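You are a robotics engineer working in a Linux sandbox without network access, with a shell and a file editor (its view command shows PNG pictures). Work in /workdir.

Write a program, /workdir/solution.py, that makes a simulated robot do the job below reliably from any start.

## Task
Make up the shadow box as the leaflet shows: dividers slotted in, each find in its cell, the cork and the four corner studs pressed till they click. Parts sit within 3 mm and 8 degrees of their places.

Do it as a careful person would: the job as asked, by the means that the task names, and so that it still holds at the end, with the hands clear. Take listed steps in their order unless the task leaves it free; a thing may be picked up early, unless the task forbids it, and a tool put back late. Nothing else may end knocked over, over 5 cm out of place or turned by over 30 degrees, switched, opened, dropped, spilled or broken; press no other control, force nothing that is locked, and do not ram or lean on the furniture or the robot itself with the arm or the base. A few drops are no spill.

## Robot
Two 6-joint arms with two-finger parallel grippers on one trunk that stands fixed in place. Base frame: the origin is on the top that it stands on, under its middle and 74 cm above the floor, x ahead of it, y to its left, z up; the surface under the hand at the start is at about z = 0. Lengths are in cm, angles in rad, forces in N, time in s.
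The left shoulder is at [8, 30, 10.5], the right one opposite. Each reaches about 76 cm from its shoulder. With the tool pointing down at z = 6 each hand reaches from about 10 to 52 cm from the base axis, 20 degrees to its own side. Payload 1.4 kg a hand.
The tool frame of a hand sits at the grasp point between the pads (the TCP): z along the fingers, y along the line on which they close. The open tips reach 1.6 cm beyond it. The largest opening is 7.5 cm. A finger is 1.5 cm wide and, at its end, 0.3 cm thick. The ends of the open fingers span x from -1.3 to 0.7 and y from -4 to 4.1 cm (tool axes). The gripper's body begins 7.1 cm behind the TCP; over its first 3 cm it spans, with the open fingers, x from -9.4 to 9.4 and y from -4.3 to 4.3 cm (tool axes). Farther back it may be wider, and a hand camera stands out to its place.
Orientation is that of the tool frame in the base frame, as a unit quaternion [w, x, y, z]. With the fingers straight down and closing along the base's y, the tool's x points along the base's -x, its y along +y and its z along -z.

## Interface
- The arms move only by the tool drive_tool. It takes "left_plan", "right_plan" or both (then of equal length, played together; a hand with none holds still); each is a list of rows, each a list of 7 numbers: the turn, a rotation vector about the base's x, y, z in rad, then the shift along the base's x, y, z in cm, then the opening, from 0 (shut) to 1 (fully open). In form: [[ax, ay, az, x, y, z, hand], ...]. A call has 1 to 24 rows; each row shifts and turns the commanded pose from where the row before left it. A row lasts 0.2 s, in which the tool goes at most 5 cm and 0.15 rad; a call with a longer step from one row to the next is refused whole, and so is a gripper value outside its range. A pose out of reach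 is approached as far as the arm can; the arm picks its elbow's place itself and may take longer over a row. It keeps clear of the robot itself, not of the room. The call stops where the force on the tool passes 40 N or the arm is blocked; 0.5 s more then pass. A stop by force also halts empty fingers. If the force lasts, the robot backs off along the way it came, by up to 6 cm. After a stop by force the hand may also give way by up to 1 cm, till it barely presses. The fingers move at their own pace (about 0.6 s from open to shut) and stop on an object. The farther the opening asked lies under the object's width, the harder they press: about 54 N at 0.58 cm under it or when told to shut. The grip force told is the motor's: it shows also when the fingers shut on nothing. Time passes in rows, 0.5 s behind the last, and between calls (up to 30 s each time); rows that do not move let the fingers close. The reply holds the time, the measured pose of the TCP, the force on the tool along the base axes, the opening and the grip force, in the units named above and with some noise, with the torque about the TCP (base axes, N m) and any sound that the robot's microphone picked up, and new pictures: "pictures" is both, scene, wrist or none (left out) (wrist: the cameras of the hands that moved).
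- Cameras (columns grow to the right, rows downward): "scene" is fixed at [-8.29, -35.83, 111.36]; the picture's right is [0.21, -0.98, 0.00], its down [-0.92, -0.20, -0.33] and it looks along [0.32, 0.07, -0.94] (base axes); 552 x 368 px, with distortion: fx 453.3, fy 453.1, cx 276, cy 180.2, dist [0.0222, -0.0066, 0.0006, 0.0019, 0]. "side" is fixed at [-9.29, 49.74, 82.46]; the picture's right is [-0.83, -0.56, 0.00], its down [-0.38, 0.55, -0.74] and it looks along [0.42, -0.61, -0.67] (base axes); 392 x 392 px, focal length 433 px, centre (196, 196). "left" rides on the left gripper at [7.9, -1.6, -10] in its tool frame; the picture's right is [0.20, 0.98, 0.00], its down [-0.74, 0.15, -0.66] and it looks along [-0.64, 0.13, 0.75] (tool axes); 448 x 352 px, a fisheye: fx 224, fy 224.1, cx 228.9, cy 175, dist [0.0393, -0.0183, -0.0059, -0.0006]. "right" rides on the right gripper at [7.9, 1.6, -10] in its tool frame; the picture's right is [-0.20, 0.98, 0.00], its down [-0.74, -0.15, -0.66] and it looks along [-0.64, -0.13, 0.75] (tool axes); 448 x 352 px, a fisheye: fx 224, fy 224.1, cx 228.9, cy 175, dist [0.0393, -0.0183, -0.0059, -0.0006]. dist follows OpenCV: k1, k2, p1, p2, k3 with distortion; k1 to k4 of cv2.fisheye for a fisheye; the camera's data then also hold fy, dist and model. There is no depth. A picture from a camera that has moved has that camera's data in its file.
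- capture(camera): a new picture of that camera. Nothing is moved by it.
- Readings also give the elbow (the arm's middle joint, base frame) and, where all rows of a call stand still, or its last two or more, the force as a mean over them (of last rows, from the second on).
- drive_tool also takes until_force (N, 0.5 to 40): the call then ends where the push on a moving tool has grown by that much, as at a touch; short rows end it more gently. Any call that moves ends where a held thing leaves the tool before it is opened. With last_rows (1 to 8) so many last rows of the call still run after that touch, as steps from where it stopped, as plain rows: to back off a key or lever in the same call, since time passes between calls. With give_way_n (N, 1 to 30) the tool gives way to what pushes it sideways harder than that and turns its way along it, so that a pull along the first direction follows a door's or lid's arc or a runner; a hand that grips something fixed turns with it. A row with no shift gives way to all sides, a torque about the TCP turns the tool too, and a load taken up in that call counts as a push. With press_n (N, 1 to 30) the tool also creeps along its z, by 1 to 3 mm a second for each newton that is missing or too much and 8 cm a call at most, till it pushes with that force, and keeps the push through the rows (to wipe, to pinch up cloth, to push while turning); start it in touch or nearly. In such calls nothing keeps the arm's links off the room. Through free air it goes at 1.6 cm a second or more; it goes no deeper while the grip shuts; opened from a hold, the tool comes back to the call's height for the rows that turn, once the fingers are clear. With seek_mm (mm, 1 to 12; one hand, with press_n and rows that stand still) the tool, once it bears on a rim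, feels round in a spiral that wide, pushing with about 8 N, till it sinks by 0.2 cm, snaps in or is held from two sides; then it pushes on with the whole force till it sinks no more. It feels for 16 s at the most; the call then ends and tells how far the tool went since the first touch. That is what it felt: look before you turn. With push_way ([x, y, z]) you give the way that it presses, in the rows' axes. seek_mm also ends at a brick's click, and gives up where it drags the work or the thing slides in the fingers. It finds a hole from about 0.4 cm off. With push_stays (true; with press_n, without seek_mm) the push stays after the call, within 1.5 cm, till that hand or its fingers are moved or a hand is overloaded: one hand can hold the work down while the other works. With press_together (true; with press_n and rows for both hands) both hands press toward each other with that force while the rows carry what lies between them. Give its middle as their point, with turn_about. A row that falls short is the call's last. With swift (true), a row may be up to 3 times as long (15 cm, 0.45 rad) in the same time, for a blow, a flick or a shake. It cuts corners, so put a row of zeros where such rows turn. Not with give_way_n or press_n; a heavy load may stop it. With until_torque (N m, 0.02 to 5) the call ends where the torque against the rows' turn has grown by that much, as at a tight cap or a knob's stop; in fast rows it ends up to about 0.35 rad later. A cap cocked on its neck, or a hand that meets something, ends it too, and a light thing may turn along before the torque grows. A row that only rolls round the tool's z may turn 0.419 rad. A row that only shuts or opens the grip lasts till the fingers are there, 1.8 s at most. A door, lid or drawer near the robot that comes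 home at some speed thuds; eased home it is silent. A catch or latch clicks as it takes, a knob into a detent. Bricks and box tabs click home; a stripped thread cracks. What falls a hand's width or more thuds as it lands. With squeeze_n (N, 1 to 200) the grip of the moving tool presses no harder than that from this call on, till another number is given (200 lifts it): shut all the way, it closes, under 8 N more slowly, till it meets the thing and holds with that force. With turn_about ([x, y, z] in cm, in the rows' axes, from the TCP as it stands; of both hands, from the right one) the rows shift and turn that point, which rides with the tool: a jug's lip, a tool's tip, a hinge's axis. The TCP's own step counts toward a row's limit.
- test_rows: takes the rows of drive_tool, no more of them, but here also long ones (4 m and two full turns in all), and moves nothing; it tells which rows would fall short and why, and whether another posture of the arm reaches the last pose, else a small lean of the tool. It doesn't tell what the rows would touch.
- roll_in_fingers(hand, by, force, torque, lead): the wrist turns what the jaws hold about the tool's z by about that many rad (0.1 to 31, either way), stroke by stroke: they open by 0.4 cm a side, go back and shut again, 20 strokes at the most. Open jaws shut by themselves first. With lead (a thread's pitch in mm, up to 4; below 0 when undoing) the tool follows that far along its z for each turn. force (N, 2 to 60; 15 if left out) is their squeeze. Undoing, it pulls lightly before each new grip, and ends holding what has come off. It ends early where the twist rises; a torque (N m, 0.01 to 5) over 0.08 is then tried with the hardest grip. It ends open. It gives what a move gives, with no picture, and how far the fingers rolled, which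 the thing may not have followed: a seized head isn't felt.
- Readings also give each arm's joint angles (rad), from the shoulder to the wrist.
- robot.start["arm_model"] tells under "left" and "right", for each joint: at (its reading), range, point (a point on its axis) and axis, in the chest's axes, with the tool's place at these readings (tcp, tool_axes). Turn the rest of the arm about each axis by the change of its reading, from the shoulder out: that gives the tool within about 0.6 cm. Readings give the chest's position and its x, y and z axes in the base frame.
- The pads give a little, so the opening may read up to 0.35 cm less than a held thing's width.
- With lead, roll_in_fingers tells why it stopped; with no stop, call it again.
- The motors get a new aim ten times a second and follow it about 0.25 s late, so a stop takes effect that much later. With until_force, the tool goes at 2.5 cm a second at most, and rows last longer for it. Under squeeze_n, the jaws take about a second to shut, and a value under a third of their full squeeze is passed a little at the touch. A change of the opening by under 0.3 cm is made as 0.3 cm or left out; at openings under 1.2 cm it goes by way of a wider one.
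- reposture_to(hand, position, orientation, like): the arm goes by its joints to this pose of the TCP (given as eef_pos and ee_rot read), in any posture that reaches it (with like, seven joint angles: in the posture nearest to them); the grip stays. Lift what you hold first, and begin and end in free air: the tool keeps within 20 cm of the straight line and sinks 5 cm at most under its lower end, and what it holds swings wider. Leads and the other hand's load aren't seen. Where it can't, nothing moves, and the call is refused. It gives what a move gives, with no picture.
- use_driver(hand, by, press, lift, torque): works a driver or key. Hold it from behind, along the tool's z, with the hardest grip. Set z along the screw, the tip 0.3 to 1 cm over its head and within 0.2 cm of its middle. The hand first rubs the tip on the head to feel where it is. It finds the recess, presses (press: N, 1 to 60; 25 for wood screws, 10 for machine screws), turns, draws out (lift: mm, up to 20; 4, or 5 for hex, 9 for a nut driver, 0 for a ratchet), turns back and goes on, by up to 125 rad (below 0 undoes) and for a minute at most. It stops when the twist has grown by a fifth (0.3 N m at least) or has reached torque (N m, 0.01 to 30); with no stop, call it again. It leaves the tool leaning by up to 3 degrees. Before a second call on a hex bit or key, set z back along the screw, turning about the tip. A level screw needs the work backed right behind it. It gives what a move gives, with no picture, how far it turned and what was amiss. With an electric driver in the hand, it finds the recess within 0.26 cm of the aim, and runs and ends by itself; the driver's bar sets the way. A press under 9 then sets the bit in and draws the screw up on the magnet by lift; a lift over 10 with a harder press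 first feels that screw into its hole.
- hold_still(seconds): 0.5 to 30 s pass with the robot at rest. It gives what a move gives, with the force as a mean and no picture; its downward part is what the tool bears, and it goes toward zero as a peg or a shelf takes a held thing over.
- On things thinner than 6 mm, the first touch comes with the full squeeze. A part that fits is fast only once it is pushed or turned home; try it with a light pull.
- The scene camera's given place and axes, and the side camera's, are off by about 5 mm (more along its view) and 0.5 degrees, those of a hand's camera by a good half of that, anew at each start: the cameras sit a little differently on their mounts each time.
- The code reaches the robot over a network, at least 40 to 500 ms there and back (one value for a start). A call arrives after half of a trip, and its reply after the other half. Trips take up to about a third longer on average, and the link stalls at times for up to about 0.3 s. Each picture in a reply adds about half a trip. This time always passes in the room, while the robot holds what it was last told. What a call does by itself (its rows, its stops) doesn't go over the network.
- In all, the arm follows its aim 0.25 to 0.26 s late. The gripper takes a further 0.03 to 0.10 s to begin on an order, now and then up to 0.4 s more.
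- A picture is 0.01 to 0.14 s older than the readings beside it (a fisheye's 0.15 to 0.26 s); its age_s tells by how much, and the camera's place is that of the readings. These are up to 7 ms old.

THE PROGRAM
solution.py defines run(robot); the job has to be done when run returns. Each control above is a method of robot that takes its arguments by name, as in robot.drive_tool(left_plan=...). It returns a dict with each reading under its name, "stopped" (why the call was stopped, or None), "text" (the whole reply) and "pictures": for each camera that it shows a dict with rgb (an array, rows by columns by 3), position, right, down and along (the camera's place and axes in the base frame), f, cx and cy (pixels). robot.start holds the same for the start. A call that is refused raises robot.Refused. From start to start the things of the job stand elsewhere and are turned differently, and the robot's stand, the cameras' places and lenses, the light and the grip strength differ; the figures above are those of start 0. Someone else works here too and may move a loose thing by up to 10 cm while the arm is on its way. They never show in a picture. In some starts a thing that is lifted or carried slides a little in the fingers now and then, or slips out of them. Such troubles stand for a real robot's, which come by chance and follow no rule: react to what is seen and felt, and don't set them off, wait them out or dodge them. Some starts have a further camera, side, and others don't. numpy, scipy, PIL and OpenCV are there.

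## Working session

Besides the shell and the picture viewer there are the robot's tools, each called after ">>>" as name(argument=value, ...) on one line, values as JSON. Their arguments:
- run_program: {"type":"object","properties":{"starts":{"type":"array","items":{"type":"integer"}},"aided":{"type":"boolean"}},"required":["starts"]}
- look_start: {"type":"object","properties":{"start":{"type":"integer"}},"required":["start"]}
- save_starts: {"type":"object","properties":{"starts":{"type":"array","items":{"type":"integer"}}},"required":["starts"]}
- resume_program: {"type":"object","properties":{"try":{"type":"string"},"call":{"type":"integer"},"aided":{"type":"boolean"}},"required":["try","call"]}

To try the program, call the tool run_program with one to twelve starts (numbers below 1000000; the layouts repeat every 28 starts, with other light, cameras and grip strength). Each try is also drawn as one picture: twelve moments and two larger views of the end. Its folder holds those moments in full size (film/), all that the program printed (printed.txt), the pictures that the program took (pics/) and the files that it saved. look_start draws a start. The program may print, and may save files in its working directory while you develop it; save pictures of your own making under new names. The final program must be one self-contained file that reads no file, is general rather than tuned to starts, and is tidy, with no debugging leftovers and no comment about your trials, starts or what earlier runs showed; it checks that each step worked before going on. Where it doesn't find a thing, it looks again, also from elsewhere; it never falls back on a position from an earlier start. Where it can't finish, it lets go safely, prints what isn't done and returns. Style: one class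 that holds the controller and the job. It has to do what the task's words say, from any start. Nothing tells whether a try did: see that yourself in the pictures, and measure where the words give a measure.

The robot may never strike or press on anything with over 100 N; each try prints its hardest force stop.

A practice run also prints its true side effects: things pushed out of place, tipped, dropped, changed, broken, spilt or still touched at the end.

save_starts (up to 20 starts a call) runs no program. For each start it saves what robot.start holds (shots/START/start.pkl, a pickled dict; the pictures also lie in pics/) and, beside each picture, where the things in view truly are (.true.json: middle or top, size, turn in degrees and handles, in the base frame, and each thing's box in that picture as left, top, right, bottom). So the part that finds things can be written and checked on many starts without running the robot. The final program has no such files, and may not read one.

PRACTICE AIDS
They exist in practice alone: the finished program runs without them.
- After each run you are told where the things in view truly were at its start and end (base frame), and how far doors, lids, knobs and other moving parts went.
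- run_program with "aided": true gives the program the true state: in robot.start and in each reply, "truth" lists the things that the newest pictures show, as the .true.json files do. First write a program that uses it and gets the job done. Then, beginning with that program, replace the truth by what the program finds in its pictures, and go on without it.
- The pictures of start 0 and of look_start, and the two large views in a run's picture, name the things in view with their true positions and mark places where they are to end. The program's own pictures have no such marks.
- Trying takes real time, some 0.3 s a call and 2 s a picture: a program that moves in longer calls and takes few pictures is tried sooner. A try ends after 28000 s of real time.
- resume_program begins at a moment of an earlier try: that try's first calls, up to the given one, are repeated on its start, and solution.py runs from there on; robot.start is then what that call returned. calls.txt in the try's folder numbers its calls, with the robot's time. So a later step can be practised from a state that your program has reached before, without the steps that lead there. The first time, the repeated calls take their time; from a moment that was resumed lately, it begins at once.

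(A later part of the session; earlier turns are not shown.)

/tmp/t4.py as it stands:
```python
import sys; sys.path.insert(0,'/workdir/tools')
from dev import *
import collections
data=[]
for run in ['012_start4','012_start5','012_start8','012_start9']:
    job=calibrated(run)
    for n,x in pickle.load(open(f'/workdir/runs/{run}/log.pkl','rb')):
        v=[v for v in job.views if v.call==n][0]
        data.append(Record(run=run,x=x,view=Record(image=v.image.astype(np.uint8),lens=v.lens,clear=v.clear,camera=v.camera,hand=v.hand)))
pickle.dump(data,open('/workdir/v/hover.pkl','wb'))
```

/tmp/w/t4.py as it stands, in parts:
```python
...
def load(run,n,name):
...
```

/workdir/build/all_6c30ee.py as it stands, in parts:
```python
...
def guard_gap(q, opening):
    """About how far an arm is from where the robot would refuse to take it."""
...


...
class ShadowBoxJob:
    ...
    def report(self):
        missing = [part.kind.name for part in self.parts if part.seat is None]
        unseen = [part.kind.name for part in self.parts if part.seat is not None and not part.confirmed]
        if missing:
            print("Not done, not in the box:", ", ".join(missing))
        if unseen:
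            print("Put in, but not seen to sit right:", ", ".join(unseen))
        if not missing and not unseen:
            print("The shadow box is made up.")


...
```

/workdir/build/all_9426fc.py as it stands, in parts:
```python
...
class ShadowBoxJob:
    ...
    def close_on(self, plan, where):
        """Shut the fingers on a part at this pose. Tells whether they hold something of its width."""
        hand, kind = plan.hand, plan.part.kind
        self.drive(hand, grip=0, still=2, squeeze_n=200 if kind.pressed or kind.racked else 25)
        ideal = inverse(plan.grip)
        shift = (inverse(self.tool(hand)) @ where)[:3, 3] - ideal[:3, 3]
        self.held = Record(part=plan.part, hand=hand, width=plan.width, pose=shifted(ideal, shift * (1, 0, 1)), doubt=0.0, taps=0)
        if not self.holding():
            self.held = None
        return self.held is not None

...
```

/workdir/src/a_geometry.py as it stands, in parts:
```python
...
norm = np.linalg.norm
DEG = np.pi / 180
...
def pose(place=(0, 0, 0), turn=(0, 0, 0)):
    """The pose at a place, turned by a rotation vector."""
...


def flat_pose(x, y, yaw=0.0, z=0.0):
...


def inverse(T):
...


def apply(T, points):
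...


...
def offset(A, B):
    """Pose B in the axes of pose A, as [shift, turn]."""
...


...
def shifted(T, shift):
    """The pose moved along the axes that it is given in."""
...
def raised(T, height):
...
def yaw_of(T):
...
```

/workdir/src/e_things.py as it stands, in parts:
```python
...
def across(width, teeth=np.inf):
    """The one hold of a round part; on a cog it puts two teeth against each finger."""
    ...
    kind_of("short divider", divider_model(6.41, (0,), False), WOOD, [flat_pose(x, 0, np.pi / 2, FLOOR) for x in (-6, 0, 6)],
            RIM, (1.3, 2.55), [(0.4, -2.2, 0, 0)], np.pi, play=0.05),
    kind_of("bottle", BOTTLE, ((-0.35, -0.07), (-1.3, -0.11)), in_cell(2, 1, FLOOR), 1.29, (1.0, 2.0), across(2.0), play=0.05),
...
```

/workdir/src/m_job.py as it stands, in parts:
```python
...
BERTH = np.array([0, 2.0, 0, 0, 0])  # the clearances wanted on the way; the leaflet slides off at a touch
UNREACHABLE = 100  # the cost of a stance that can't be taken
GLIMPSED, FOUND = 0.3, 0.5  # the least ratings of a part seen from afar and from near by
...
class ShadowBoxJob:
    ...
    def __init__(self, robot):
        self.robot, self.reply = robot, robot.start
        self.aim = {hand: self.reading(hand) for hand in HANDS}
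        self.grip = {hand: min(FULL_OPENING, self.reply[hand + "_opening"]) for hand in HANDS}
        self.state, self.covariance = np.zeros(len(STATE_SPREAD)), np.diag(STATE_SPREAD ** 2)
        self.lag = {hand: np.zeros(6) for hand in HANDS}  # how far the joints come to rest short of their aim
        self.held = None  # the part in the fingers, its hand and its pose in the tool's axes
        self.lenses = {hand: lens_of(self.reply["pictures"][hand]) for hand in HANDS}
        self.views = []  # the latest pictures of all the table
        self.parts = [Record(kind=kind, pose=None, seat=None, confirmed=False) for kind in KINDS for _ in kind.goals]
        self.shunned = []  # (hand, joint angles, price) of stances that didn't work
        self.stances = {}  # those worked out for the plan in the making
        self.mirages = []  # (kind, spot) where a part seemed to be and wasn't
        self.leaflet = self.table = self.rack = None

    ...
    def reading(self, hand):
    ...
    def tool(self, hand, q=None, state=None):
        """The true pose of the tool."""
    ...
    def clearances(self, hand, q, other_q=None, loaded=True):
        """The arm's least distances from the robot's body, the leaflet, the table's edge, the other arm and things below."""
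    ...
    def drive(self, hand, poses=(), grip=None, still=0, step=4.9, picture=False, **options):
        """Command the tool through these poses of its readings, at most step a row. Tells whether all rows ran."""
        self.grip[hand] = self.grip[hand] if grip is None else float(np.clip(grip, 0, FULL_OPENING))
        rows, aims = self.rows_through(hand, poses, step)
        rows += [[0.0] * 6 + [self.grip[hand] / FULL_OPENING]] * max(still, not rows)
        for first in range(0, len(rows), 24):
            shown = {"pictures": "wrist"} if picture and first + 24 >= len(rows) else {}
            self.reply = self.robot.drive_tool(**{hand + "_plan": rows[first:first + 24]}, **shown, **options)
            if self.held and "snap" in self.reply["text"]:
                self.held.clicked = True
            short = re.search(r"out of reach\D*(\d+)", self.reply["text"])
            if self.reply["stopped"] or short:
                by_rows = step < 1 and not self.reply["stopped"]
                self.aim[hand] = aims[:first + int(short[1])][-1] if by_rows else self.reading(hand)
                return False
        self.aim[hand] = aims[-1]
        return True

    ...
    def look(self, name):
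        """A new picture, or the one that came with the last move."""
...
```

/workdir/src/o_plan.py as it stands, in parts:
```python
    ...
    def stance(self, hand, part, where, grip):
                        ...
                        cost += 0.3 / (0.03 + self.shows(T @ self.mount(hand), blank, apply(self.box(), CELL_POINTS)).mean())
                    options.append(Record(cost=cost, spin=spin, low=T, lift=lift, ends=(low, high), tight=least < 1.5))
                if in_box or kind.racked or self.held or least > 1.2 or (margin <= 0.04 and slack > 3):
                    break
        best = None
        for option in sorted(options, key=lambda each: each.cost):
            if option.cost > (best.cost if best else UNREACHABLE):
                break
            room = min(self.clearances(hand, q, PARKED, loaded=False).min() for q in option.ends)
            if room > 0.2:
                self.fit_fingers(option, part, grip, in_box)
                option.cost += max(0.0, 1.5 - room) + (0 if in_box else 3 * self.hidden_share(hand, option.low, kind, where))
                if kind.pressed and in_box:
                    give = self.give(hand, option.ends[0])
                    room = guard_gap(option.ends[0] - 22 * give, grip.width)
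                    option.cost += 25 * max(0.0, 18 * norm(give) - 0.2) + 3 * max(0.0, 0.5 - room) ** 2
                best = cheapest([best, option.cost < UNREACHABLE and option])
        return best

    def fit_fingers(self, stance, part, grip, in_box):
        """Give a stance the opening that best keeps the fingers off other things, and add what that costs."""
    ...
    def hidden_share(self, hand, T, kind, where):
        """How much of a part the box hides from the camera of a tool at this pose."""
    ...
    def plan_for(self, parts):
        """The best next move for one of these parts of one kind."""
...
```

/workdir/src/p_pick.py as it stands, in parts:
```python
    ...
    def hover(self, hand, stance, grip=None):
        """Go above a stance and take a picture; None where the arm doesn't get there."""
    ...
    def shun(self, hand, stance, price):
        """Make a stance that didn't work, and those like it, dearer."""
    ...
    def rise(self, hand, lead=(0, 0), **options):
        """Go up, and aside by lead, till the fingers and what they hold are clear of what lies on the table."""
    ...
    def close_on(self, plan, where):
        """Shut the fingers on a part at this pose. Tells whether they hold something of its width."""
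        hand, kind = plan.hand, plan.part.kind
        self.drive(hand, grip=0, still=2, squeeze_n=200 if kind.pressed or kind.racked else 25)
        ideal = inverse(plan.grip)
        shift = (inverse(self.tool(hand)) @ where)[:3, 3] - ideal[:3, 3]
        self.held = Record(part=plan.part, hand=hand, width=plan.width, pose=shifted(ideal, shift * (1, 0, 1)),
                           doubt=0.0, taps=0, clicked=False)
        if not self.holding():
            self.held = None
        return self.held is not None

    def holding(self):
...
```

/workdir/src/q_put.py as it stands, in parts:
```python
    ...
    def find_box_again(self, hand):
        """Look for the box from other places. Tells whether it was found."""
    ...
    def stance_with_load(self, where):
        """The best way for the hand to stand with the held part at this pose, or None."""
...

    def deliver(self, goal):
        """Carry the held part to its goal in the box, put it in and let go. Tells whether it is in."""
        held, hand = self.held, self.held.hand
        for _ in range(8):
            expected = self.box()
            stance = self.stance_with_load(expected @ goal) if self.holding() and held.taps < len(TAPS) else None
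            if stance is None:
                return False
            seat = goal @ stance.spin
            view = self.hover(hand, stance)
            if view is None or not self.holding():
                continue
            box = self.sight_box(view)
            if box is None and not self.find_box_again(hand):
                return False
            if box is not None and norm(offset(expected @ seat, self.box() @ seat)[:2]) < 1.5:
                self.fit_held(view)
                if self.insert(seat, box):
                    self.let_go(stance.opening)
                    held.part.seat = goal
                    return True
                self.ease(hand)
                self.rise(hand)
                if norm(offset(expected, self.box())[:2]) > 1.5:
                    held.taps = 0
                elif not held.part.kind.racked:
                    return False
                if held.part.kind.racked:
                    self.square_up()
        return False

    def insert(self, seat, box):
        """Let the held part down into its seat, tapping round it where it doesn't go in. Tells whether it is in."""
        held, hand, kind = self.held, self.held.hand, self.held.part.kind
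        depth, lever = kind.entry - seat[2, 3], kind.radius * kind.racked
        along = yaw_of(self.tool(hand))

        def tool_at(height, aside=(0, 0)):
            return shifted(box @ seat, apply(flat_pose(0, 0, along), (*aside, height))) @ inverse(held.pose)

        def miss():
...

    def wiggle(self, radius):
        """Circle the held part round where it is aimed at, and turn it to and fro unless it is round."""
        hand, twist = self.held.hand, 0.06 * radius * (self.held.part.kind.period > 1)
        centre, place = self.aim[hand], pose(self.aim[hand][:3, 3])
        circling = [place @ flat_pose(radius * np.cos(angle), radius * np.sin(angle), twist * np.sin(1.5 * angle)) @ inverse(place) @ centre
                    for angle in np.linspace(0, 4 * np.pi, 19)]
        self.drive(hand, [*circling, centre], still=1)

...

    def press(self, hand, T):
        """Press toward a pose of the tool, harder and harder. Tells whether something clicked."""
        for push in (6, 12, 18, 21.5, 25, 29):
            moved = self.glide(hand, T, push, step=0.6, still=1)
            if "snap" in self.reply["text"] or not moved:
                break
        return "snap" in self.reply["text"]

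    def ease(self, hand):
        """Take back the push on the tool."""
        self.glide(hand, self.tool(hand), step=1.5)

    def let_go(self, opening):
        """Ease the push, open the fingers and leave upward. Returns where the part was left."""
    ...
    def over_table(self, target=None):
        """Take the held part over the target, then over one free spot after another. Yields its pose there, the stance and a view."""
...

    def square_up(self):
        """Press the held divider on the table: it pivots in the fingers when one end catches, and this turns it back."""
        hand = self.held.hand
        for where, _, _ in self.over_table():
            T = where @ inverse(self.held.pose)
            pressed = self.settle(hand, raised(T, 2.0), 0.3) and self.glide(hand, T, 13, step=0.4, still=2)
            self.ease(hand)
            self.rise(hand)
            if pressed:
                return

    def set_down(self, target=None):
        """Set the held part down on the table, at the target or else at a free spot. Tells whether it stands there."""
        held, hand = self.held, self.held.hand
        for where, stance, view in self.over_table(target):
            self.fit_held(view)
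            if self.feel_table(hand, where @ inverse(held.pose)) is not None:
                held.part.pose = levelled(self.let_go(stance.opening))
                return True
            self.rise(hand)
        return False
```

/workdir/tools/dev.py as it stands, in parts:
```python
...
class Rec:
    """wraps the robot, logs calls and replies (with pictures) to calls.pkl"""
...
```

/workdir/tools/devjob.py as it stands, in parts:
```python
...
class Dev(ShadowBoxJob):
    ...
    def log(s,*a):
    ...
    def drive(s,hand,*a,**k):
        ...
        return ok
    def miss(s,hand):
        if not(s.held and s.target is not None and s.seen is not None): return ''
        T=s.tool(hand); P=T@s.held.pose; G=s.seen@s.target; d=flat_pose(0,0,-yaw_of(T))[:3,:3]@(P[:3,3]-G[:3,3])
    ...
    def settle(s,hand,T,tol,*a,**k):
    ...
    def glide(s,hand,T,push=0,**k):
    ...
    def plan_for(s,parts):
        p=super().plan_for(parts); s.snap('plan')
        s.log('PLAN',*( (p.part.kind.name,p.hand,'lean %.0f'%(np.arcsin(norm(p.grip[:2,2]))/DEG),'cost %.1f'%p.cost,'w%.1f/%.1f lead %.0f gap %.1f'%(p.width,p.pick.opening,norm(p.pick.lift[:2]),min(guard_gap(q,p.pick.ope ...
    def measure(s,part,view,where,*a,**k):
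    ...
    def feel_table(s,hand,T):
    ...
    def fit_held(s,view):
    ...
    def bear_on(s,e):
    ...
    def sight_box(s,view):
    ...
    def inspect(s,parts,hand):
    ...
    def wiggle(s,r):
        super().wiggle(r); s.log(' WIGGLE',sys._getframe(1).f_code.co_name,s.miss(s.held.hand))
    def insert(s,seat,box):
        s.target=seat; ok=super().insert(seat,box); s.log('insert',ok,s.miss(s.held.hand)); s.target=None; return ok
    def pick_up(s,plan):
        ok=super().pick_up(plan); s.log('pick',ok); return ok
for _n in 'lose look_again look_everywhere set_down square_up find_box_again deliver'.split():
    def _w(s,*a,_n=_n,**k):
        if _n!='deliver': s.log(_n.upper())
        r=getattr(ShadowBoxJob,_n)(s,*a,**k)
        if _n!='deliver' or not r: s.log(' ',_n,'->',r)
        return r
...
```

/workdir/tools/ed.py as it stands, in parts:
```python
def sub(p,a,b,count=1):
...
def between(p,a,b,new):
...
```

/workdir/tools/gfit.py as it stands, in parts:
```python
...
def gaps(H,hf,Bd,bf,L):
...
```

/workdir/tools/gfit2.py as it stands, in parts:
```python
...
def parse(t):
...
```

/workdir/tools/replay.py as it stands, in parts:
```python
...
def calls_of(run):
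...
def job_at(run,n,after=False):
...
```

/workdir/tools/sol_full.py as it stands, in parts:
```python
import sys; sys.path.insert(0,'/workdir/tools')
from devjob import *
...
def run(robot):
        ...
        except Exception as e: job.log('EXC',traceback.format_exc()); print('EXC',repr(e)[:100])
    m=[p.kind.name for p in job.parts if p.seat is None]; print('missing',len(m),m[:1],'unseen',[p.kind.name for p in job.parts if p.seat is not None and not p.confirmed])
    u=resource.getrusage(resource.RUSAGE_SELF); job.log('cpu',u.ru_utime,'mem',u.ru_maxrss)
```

View /workdir/v/a.png

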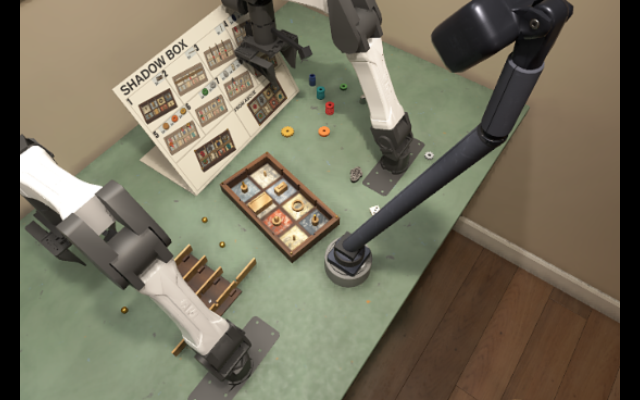

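```bash
cd /workdir; cp -r src src_026; cat > /tmp/w/e1.py <<'E'
import sys; sys.path.insert(0,'/workdir/tools')
from ed import *
M,Q,O,P,R,T=[f'/workdir/src/{n}.py' for n in 'm_job q_put o_plan p_pick r_work e_things'.split()]
sub(M,'''            if self.held and "snap" in self.reply["text"]:
                self.held.clicked = True
''','''            for sound in re.findall(r"\\b(snap|pop)\\b", self.reply["text"]):
                self.clicked = sound == "snap"
''')
sub(M,'''        self.lenses = {hand''','''        self.clicked = None  # whether the part taken last has clicked home or popped off again; None before either
        self.lenses = {hand''')
sub(M,'seat=None, confirmed=False)','seat=None, confirmed=False, home=False)')
sub(M,'''UNREACHABLE = 100''','''LEAST_ROOM = np.array([0.2, -2.8, -4.0, 0.2, 0.2])  # the clearances of a stance where there is no better one
UNREACHABLE = 100''')
sub(P,'''pose=shifted(ideal, shift * (1, 0, 1)),
                           doubt=0.0, taps=0, clicked=False)
''','''pose=shifted(ideal, shift * (1, 0, 1)), doubt=0.0, taps=0)
        self.clicked = None
''')
sub(O,'''            room = min(self.clearances(hand, q, PARKED, loaded=False).min() for q in option.ends)
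            if room > 0.2:
                self.fit_fingers(option, part, grip, in_box)
                option.cost += max(0.0, 1.5 - room) + (0 if in_box else 3 * self.hidden_share(hand, option.low, kind, where))
''','''            gaps = np.min([self.clearances(hand, q, PARKED, loaded=False) for q in option.ends], 0)
            if (gaps > LEAST_ROOM).all():
                self.fit_fingers(option, part, grip, in_box)
                option.cost += max(0.0, 1.5 - gaps.min()) + np.maximum(0.2 - gaps, 0) @ (0, 6, 2, 0, 0)
                option.cost += 0 if in_box else 3 * self.hidden_share(hand, option.low, kind, where)
''')
sub(T,"RIM, (1.3, 2.55), [(0.4, -2.2, 0, 0)], np.pi","RIM, (1.3, 2.55), [(0.4, -2.2, 0, 0), (0.4, 1.6, 0, 0)], np.pi")
between(Q,'    def deliver(self, goal):','    def wiggle(self, radius):','''    def deliver(self, goal):
        """Carry the held part to its goal in the box, put it in and let go. Tells whether it is in."""
        held, hand, kind = self.held, self.held.hand, self.held.part.kind
        for _ in range(8):
            expected = self.box()
            stance = self.stance_with_load(expected @ goal) if self.holding() and held.taps < len(TAPS) else None
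            if stance is None:
                return False
            view = self.hover(hand, stance)
            if view is None or not self.holding():
                continue
            held.seat, held.opening, held.box = goal @ stance.spin, stance.opening, self.sight_box(view)
            if held.box is None and not self.find_box_again(hand):
                return False
            if held.box is not None and norm(offset(expected @ held.seat, self.box() @ held.seat)[:2]) < 1.5:
                self.fit_held(view)
                if self.insert() or self.clicked:
                    self.let_go(stance.opening)
                    held.part.seat, held.part.home = goal, bool(self.clicked) or not kind.pressed
                    return True
                self.ease(hand)
                self.rise(hand)
                if norm(offset(expected, self.box())[:2]) > 1.5:
                    held.taps = 0
                elif not kind.racked or held.taps > 2:
                    self.shun(hand, stance, 2)
                    return False
                if kind.racked:
                    self.square_up()
        return False

    def tool_at(self, height, aside=(0, 0)):
        """The tool's pose with the held part this high over its seat, and aside of it along the fingers' width and across."""
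        T = self.held.box @ self.held.seat @ inverse(self.held.pose)
        return shifted(T, apply(flat_pose(0, 0, yaw_of(T)), (*aside, height)))

    def miss(self):
        """How far the held part lies from its seat, in the seat's axes."""
        return offset(self.held.box @ self.held.seat, self.tool(self.held.hand) @ self.held.pose)

    def look_closely(self):
        """Measure the box and the held part anew. Returns how much that changes the tool's goal."""
        view, before = self.look(self.held.hand), self.tool_at(0)
        self.held.box = self.sight_box(view)
        if self.held.box is None or not self.holding():
            return np.inf
        self.fit_held(view)
        return norm(offset(before, self.tool_at(0))[:3])

    def lower_to(self, height, aside):
        return self.glide(self.held.hand, self.tool_at(max(height - self.held.doubt, -0.45), aside), step=0.3, still=1)

    def insert(self):
        """Let the held part down into its seat, tapping round it where it doesn't go in. Tells whether it is in."""
        held, hand, kind = self.held, self.held.hand, self.held.part.kind
        depth, lever = kind.entry - held.seat[2, 3], kind.radius * kind.racked
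        for _ in range(3):
            change = self.look_closely() if self.settle(hand, self.tool_at(depth + 0.45 + held.doubt), 0.3, lever) else np.inf
            if change > 1.5:
                return False
            if change < 0.3:
                break
        shallow = depth < 0.3  # only sight tells whether a part is in so shallow a seat
        entered = depth - (0.33 if kind.racked else 0.28 if kind.pressed else min(0.15, depth / 2))
        while held.taps < len(TAPS):
            aside, slack, went_in = TAPS[held.taps], 0.015 * held.taps, False
            held.taps += 1
            if not (self.settle(hand, self.tool_at(depth + 0.3 + held.doubt, aside), kind.play, lever)
                    and self.lower_to(depth - 0.75, aside)):
                return False
            if kind.racked and (self.miss()[2] > depth - 0.55 or self.reply[hand + "_force"][2] > 3):
                self.lower_to(depth - 0.4, aside)
                self.wiggle(0.25 + slack)
                self.lower_to(depth - 0.75, aside)
            elif (slack or shallow) and self.miss()[2] > entered and not self.clicked:
                self.wiggle(0.25 + slack)
            touch, excess = pose(self.tool(hand)[:3, 3] - self.tool_at(0)[:3, 3]) @ self.tool_at(0), self.miss()[2] - entered - slack
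            if excess > (0.35 if shallow else 0.18 if kind.pressed else 0) and not self.clicked:
                self.bear_on(self.miss()[2] - depth)
            elif kind.pressed:
                self.press(touch)
                if self.clicked is not None:
                    return self.fasten(touch)
                went_in = excess < 0 and self.miss()[2] > -0.6
            else:
                went_in = self.work_in(aside, 0.2 + slack + held.doubt + 0.25 * shallow, min(0.5, depth / 4))
                if kind.racked or (went_in and not shallow):
                    return went_in
                self.ease(hand)
            if self.look_closely() > 1.5:
                return False
            if went_in and norm(self.miss()[:2]) < (0.5 if kind.pressed else 0.14 + slack):
                return not kind.pressed or self.fasten(touch)
        return False

    def work_in(self, aside, enough, enough_if_firm):
        """Push the held part down till it stops, and wiggle it where that is too soon. Tells whether it got low enough."""
        for push in (3, 5, 7):
            before = np.inf
            while 0.05 < self.miss()[2] < before - 0.45:
                before = self.miss()[2]
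                if not self.glide(self.held.hand, self.tool_at(max(before - 0.8, -0.45), aside), push, step=0.5, still=1):
                    return False
            stop = self.miss()[2]
            if stop > enough and push < 7:
                self.wiggle(0.3)
            if self.miss()[2] < enough or (push == 3 and stop - 0.07 < self.miss()[2] < enough_if_firm):
                return True
        return False

''')
between(Q,'    def press(self, hand, T):','    def ease(self, hand):','''    def press(self, touch):
        """Press the held part on from the tool's pose at the first touch, harder and harder till it clicks, then only lightly."""
        hand, T = self.held.hand, raised(touch, -0.3)
        for push in (6, 12, 18, 21.5, 25, 29):
            if self.clicked or not self.glide(hand, T, push, step=0.6, still=1):
                break
        self.glide(hand, T, 1, step=0.8)

    def fasten(self, touch):
        """Open the fingers round a pressed part; while it isn't home then, grip it anew where it stands and press again."""
        hand = self.held.hand
        for higher in (0.1, 0.2, 0.0, None):
            self.drive(hand, grip=self.held.opening, still=2)
            if self.clicked or higher is None or not self.settle(hand, raised(touch, higher), 0.1, upright=1):
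                return True
            self.drive(hand, grip=0, still=2)
            self.press(raised(touch, higher))

''')
between(Q,'    def square_up(self):','    def set_down(self','''    def square_up(self):
        """Press the held divider on the table, which turns it back where it has pivoted in the fingers, and feel how high it is held."""
        hand = self.held.hand
        for where, _, _ in self.over_table():
            T = where @ inverse(self.held.pose)
            pressed = self.settle(hand, raised(T, 2.0), 0.3) and self.glide(hand, T, 13, step=0.4, still=2)
            self.ease(hand)
            height = self.feel_table(hand, T) if pressed else None
            self.rise(hand)
            if height is not None:
                self.held.doubt = 0.4
                return self.bear_on(height)

''')
sub(R,'''        if missing:
            print("Not done, not in the box:", ", ".join(missing))
        if unseen:
            print("Put in, but not seen to sit right:", ", ".join(unseen))
        if not missing and not unseen:
''','''        loose = [part.kind.name for part in self.parts if part.seat is not None and not part.home]
        for names, fault in ((missing, "Not done, not in the box:"), (unseen, "Put in, but not seen to sit right:"),
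                             (loose, "Put on, but not heard to click:")):
            if names:
                print(fault, ", ".join(names))
        if not (missing or unseen or loose):
''')
D='/workdir/tools/devjob.py'
s=open(D).read()
s=s.replace('def miss(s,hand)','def ms(s,hand)').replace('s.miss(','s.ms(')
s=s.replace("def insert(s,seat,box):\n        s.target=seat; ok=super().insert(seat,box)","def insert(s):\n        s.target=s.held.seat; ok=super().insert()")
s=s.replace("find_box_again deliver'","find_box_again deliver fasten'").replace("if _n!='deliver': s.log(_n.upper())","if _n not in('deliver','fasten'): s.log(_n.upper())").replace("s.log(' ',_n,'->',r)","s.log(' ',_n,'->',r,s.clicked if _n=='fasten' else '')")
s=s.replace("'lean %.0f'%(np.arcsin(norm(p.grip[:2,2]))/DEG),","'lean %.0f'%(np.arcsin(norm(p.grip[:2,2]))/DEG),'hold %.1f'%apply(inverse(p.pick.spin)@p.grip,(0,0,1.2))[0] if p.part.kind.racked else '',")
open(D,'w').write(s)
sub('/workdir/tools/sol_full.py',"not p.confirmed])","not p.confirmed],'loose',[p.kind.name for p in job.parts if p.seat is not None and not p.home])")
E
python /tmp/w/e1.py; cat tools/ed.py; cat tools/plantest.py; grep -n "def offset" -A5 src/a_geometry.py;  grep -n "def yaw_of" -A4 src/a_geometry.py
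```

```text
def sub(p,a,b,count=1):
    p='/workdir/'+p; s=open(p).read(); assert a in s,(p,a); open(p,'w').write(s.replace(a,b,count))
def between(p,a,b,new):
    p='/workdir/'+p; s=open(p).read(); i=s.index(a); j=s.index(b,i) if b else len(s); open(p,'w').write(s[:i]+new+s[j:])
import sys; sys.path.insert(0,'/workdir/tools')
from findtest import *
import glob
def studs_of(job,n):
    """rough stud places from the scene picture"""
    return []
for n in map(int,sys.argv[1:]):
    t=time.process_time(); R=Fake(n); job=ShadowBoxJob(R); job.views=[job.look(k) for k in list(job.reply['pictures'])]; job.map_room()
    tr={}
    for f in glob.glob(f'/workdir/shots/{n}/pics/*true.json'):
        d=json.load(open(f)); d=d if isinstance(d,list) else d.get('things',d)
        for x in d: tr[(x['name'],round(x['centre'][0]),round(x['centre'][1]))]=x
    tr=list(tr.values()); b=[x for x in tr if x['name']=='shadow box'][0]
    job.state[BOX_STATE]=*b['centre'][:2],b['yaw']*DEG,0
    job.table=np.array([[1,0,75.],[-1,0,20],[0,1,90],[0,-1,90]])
    out=[]
    for k in KINDS:
        xs=[x for x in tr if NAME.get(x['name'],x['name'])==k.name]
        for p,x in zip([p for p in job.parts if p.kind is k],xs): p.pose=flat_pose(*x['centre'][:2],x['yaw']*DEG,x['foot_top_z'][0])
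    sd=[p.pose for p in job.parts if p.kind.name=='short divider' and p.pose is not None]
    if len(sd)==3:
        ld=job.parts[0].pose; c=np.mean([s[:2,3] for s in sd],0); sd.sort(key=lambda s:norm(s[:2,3]-ld[:2,3])); u=sd[0][:2,3]-sd[2][:2,3]; job.rack=flat_pose(*(c+u/4),yaw_of(sd[0]))
    for k in KINDS:
        for it in range(12):
            ps=[p for p in job.parts if p.kind is k and p.seat is None and p.pose is not None]
            if not ps: break
            pl=job.plan_for(ps)
            if pl is None: out.append(k.name.upper()+'!'+str(ps[0].pose[:2,3].round())); break
            lean=np.arcsin(norm(pl.grip[:2,2]))/DEG
            out.append(f"{pl.hand[0]}{lean:.0f}"+('*'+k.name if pl.seat is None else '')+(f'({k.name} c{pl.cost:.0f} g{min(guard_gap(q,pl.pick.opening) for q in pl.pick.ends):.1f} w{pl.width} L{norm(pl.pick.lift[:2]):.0f})' if pl.cost>7 or pl.pick.tight else ''))
            if pl.seat is None: pl.part.pose=pl.target
            else: pl.part.seat=pl.seat
    print(n,'box %.0f,%.0f,%.0f'%(*b['centre'][:2],b['yaw']),'cpu %.0f'%(time.process_time()-t),' '.join(o for o in out if len(o)>3),flush=True)
53:def offset(A, B):
54-    """Pose B in the axes of pose A, as [shift, turn]."""
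55-    D = inverse(A) @ B
56-    return np.r_[D[:3, 3], turn_of(D)]
57-
58-
73:def yaw_of(T):
74-    return np.arctan2(T[1, 0], T[0, 0])
75-
76-
77-def tilt_of(T):Traceback (most recent call last):
  File "/tmp/w/e1.py", line 4, in <module>
    sub(M,'''            if self.held and "snap" in self.reply["text"]:
    ~~~^^^^^^^^^^^^^^^^^^^^^^^^^^^^^^^^^^^^^^^^^^^^^^^^^^^^^^^^^^^^^^^^
                    self.held.clicked = True
                    ^^^^^^^^^^^^^^^^^^^^^^^^
    ''','''            for sound in re.findall(r"\\b(snap|pop)\\b", self.reply["text"]):
    ^^^^^^^^^^^^^^^^^^^^^^^^^^^^^^^^^^^^^^^^^^^^^^^^^^^^^^^^^^^^^^^^^^^^^^^^^^^^^^^^^^^^
                    self.clicked = sound == "snap"
                    ^^^^^^^^^^^^^^^^^^^^^^^^^^^^^^
    ''')
    ^^^^
  File "/workdir/tools/ed.py", line 2, in sub
    p='/workdir/'+p; s=open(p).read(); assert a in s,(p,a); open(p,'w').write(s.replace(a,b,count))
                       ~~~~^^^
FileNotFoundError: [Errno 2] No such file or directory: '/workdir//workdir/src/m_job.py'
```

```bash
cd /workdir; python - <<'E'
s=open('/tmp/w/e1.py').read()
s=s.replace("f'/workdir/src/{n}.py'","f'src/{n}.py'").replace("sub('/workdir/tools/sol_full.py'","sub('tools/sol_full.py'")
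s=s.replace('''                if norm(offset(expected, self.box())[:2]) > 1.5:
                    held.taps = 0
                elif not kind.racked or held.taps > 2:
                    self.shun(hand, stance, 2)
                    return False
                if kind.racked:
                    self.square_up()
''','''                if kind.racked:
                    self.square_up()
                if norm(offset(expected, self.box())[:2]) > 1.5:
                    held.taps = 0
                elif not kind.racked or held.taps > 2:
                    self.shun(hand, stance, 2)
                    return False
''').replace("touch, excess = pose(self.tool(hand)[:3, 3] - self.tool_at(0)[:3, 3]) @ self.tool_at(0), self.miss()","touch, excess = self.tool(hand), self.miss()")
open('/tmp/w/e1.py','w').write(s)
E
python /tmp/w/e1.py; cat > /tmp/w/t6.py <<'E'
from t4 import *
for run,n,name in (('026_start111',164,'short divider'),('026_start84',220,'cork'),('026_start88',407,'small cog')):
    job,p=load(run,n,name); t=time.process_time(); pl=job.plan_for([p])
    print(run,pl and (pl.hand,round(pl.cost,1),round(np.arcsin(norm(pl.grip[:2,2]))/DEG),[round(guard_gap(q,pl.pick.opening),1) for q in pl.pick.ends],job.clearances(pl.hand,pl.pick.ends[0],PARKED,False),pl.seat is None),'cpu %.1f'%(time.process_time()-t))
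E
cd /tmp/w; python t6.py
```

```text
026_start111 ('right', np.float64(1.7), 10, [np.float64(11.1), np.float64(14.0)], array([13.3,  6. , 18.6, 11.6,  6. ]), False) cpu 0.2
026_start84 ('right', np.float64(9.0), 30, [np.float64(19.4), np.float64(19.9)], array([18. ,  0. , 17.7, 52. ,  3. ]), False) cpu 1.8
026_start88 ('right', np.float64(11.7), 30, [np.float64(0.8), np.float64(1.4)], array([ 0.9, 31.8, -1.7, 51.6,  2.5]), False) cpu 0.6
```

```bash
cd /workdir; cat > solution.py <<'E'
import sys; sys.path.insert(0,'/workdir/tools')
from replay import *
import devjob
def run(robot):
    RUN='024_start67'; job=job_at(RUN,429); C=calls_of(RUN)
    after=job_at(RUN,439,after=True); job.state=after.state; job.lag=after.lag
    job.__class__=devjob.Dev; job.robot=Rec(robot); job.seen=None
    job.reply=C[425][2]; touch=job.tool('left'); job.reply=robot.start; job.aim={h:job.reading(h) for h in HANDS}
    job.grip['left']=0; job.clicked=False; job.held.opening=3.25; job.held.doubt=0
    for p in job.parts: p.home=True
    job.fasten(touch); print('clicked',job.clicked)
    part=job.held.part; job.let_go(3.25); print('clicked',job.clicked)
    part.seat=min(part.kind.goals,key=lambda g:norm((job.box()@g)[:2,3]-touch[:2,3])); job.inspect([part],'left')
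    print(open('log.txt').read())
E
python -c "import ast;ast.parse(open('solution.py').read())"; grep -n "class Rec" -A22 tools/dev.py
```

```text
3:class Rec:
4-    """wraps the robot, logs calls and replies (with pictures) to calls.pkl"""
5-    def __init__(s,robot):
6-        s.r=robot; s.Refused=robot.Refused; s.f=open('calls.pkl','wb'); s.start=robot.start; s.n=0; s.truth={}
7-        pickle.dump(('start',{},robot.start),s.f); s.f.flush()
8-    def __getattr__(s,name):
9-        def call(**k):
10-            r=getattr(s.r,name)(**k); s.n+=1; pickle.dump((name,k,r),s.f); s.f.flush(); return r
11-        return call
12-def calls(path):
13-    f=open(path,'rb'); out=[]
14-    while True:
15-        try: out.append(pickle.load(f))
16-        except (EOFError,pickle.UnpicklingError): return out
17-class Fake:
18-    """kinematic stand-in that returns the start pictures"""
19-    class Refused(Exception): pass
20-    def __init__(s,n):
21-        s.start=pickle.load(open(f'/workdir/shots/{n}/start.pkl','rb')); s.pics=dict(s.start['pictures']); s.d=dict(s.start); s.t=0
22-        s.T={h:pose_from_reading(s.d[h+'_eef_pos'],s.d[h+'_ee_rot']) for h in HANDS}
23-    def drive_tool(s,pictures=None,**k):
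24-        from scipy.spatial.transform import Rotation as R
25-        for h in HANDS:
```

>>> resume_program(try="024_start67", call=429)

```text
start 67: the program ran to its end; ended at 787 s after 24 calls; force stops 0; side effects: none; picture: runs/028_start67/film.png
truly, at the start (base frame, cm): shadow box middle [27.0, -0.9, 2.1], turned -94.0 degrees; red spool middle [29.3, -45.9, 1.4], turned -128.0 degrees; teal spool middle [16.1, -21.4, 1.4], turned 142.0 degrees; tiny bottle middle [40.6, -30.3, 1.6], turned 152.0 degrees; large cog middle [24.5, -29.1, 0.4], turned -19.0 degrees; small cog middle [13.4, -7.4, 0.4], turned -55.0 degrees; large disc bead middle [45.2, 2.1, 0.4], turned -117.0 degrees; small disc bead middle [18.9, -44.5, 0.4], turned 126.0 degrees; domino middle [5.4, -7.1, 0.5], turned 117.0 degrees; resin mask middle [31.9, -37.1, 0.5], turned -49.0 degrees; thimble middle [16.5, -36.9, 1.1], turned -19.0 degrees; long divider middle [21.5, 28.3, 1.8], turned -90.0 degrees; short divider middle [26.0, 28.3, 1.8], turned -90.0 degrees; short divider middle [30.5, 28.3, 1.8], turned -90.0 degrees; short divider middle [35.0, 28.3, 1.8], turned -90.0 degrees; cork middle [16.8, -28.3, 0.7], turned 85.0 degrees
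truly, at the end (base frame, cm): shadow box middle [27.0, -0.9, 2.1], turned -94.0 degrees; red spool middle [30.9, 7.8, 2.0], turned -45.0 degrees; teal spool middle [23.2, -9.7, 2.0], turned 151.0 degrees; tiny bottle middle [30.0, -4.1, 2.2], turned -123.0 degrees; large cog middle [29.5, -10.2, 2.6], turned 58.0 degrees; small cog middle [29.5, -10.2, 3.4], turned -97.0 degrees; large disc bead middle [24.6, 8.3, 2.6], turned -78.0 degrees; small disc bead middle [24.6, 8.3, 3.4], turned -60.0 degrees; domino middle [24.1, 2.4, 2.7], turned 86.0 degrees; resin mask middle [30.3, 1.8, 2.9], turned -94.0 degrees; thimble middle [23.7, -3.7, 2.7], turned 156.0 degrees; long divider middle [27.1, -0.9, 1.9], turned -94.0 degrees; short divider middle [27.5, 5.1, 1.9], turned -4.0 degrees; short divider middle [26.6, -6.9, 1.9], turned -4.0 degrees; short divider middle [27.1, -0.9, 1.9], turned -4.0 degrees; cork middle [30.0, -4.1, 3.9], turned 110.0 degrees
clicked True
clicked True
#5 t758  settle True n 4 err [-0.03 0.04 -0.14] 
#7 t761  glide press 6 err [-0.04 0.07 0.10] F [-0 1 5] 
#8 t763  glide press 12 err [-0.08 0.09 0.01] F [-0 -1 13] 
#9 t764  glide press 18 err [-0.18 0.12 -0.11] F [1 -0 18] 
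#10 t766  glide press 21.5 err [-0.13 0.17 -0.18] F [-0 -1 22] 
#11 t767  glide press 25 err [-0.18 0.32 -0.33] F [-1 1 24] 
#12 t768  glide press 29 err [-0.22 0.41 -0.74] F [-2 -1 27] 
#13 t772  glide press 1 err [-0.03 0.05 0.15] F [-1 5 -0] 
#15 t775  settle True n 1 err [-0.04 0.01 -0.06] 
#17 t777  glide press 6 err [-0.03 0.07 0.13] F [0 -1 7] 
#18 t779  glide press 12 err [-0.07 0.12 0.02] F [-1 -1 12] 
#19 t780 drive True None ['heard: snap']
#19 t780  glide press 18 err [-0.10 0.11 -0.15] F [-0 1 17] 
#20 t783  glide press 1 err [-0.13 -0.03 0.10] F [1 -4 3] 
#21 t784   fasten -> True True
#22 t785  glide ease  err [0.14 -0.02 0.08] F [1 -6 2] 
#24 t787  glide rise  err [0.06 0.06 0.01] F [-0 -0 0] 
#24 t787  box share 0.80 n 141 [0.02 0.00 0.02] [-6 -5 4]
#24 t787 SEATED corner stud rating 0.79 share 0.79 n 22 [0.10 0.04 0.01] [-3 -2 0]
```

```bash
cd /workdir && ls src tools && wc -l src/*.py && cat tools/sol_full.py && cat tools/build.sh
```

```text
src:
a_geometry.py
b_arm.py
c_models.py
d_vision.py
e_things.py
f_search.py
m_job.py
n_find.py
o_plan.py
p_pick.py
q_put.py
r_work.py

tools:
__pycache__
armcal.py
base.py
boxcal.py
boxcal2.py
boxcal3.py
boxtest.py
build.sh
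bundle.py
calstress.py
caltest.py
cam.py
coldata.py
dev.py
devjob.py
divtest.py
ed.py
findtest.py
fingercal.py
gdata.py
gfit.py
gfit2.py
guard.py
hard.py
hard2.py
heldtest.py
kin.py
layouts.py
leafmoved.py
leaftest.py
lg.sh
lib.py
meas.py
meas2.py
mont.py
moves.py
partcal.py
plantest.py
probes.py
prof.py
rackcal.py
replay.py
seatstat.py
selfcal.py
show.py
sol_full.py
stocktest.py
sum.py
sync.py
trace.py
up.py
   105 src/a_geometry.py
   128 src/b_arm.py
   107 src/c_models.py
   146 src/d_vision.py
   226 src/e_things.py
   194 src/f_search.py
   451 src/m_job.py
    99 src/n_find.py
   127 src/o_plan.py
   138 src/p_pick.py
   273 src/q_put.py
   103 src/r_work.py
  2097 total
import sys; sys.path.insert(0,'/workdir/tools')
from devjob import *
import resource,traceback
def run(robot):
    job=Dev(Rec(robot)); job.patience=12; job.limit=2200; job.log(SOURCE)
    for stage in (job.make_up,job.wind_up):
        try: stage()
        except Abort: print('aborted'); job.patience=999
        except Exception as e: job.log('EXC',traceback.format_exc()); print('EXC',repr(e)[:100])
    m=[p.kind.name for p in job.parts if p.seat is None]; print('missing',len(m),m[:1],'unseen',[p.kind.name for p in job.parts if p.seat is not None and not p.confirmed],'loose',[p.kind.name for p in job.parts if p.seat is not None and not p.home])
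    u=resource.getrusage(resource.RUSAGE_SELF); job.log('cpu',u.ru_utime,'mem',u.ru_maxrss)
#!/bin/bash
# the self-contained program
cd /workdir; cat src/[a-z]_*.py > final.py; python -m pyflakes final.py 2>/dev/null; python -c "import ast;ast.parse(open('final.py').read())"; wc final.py
```

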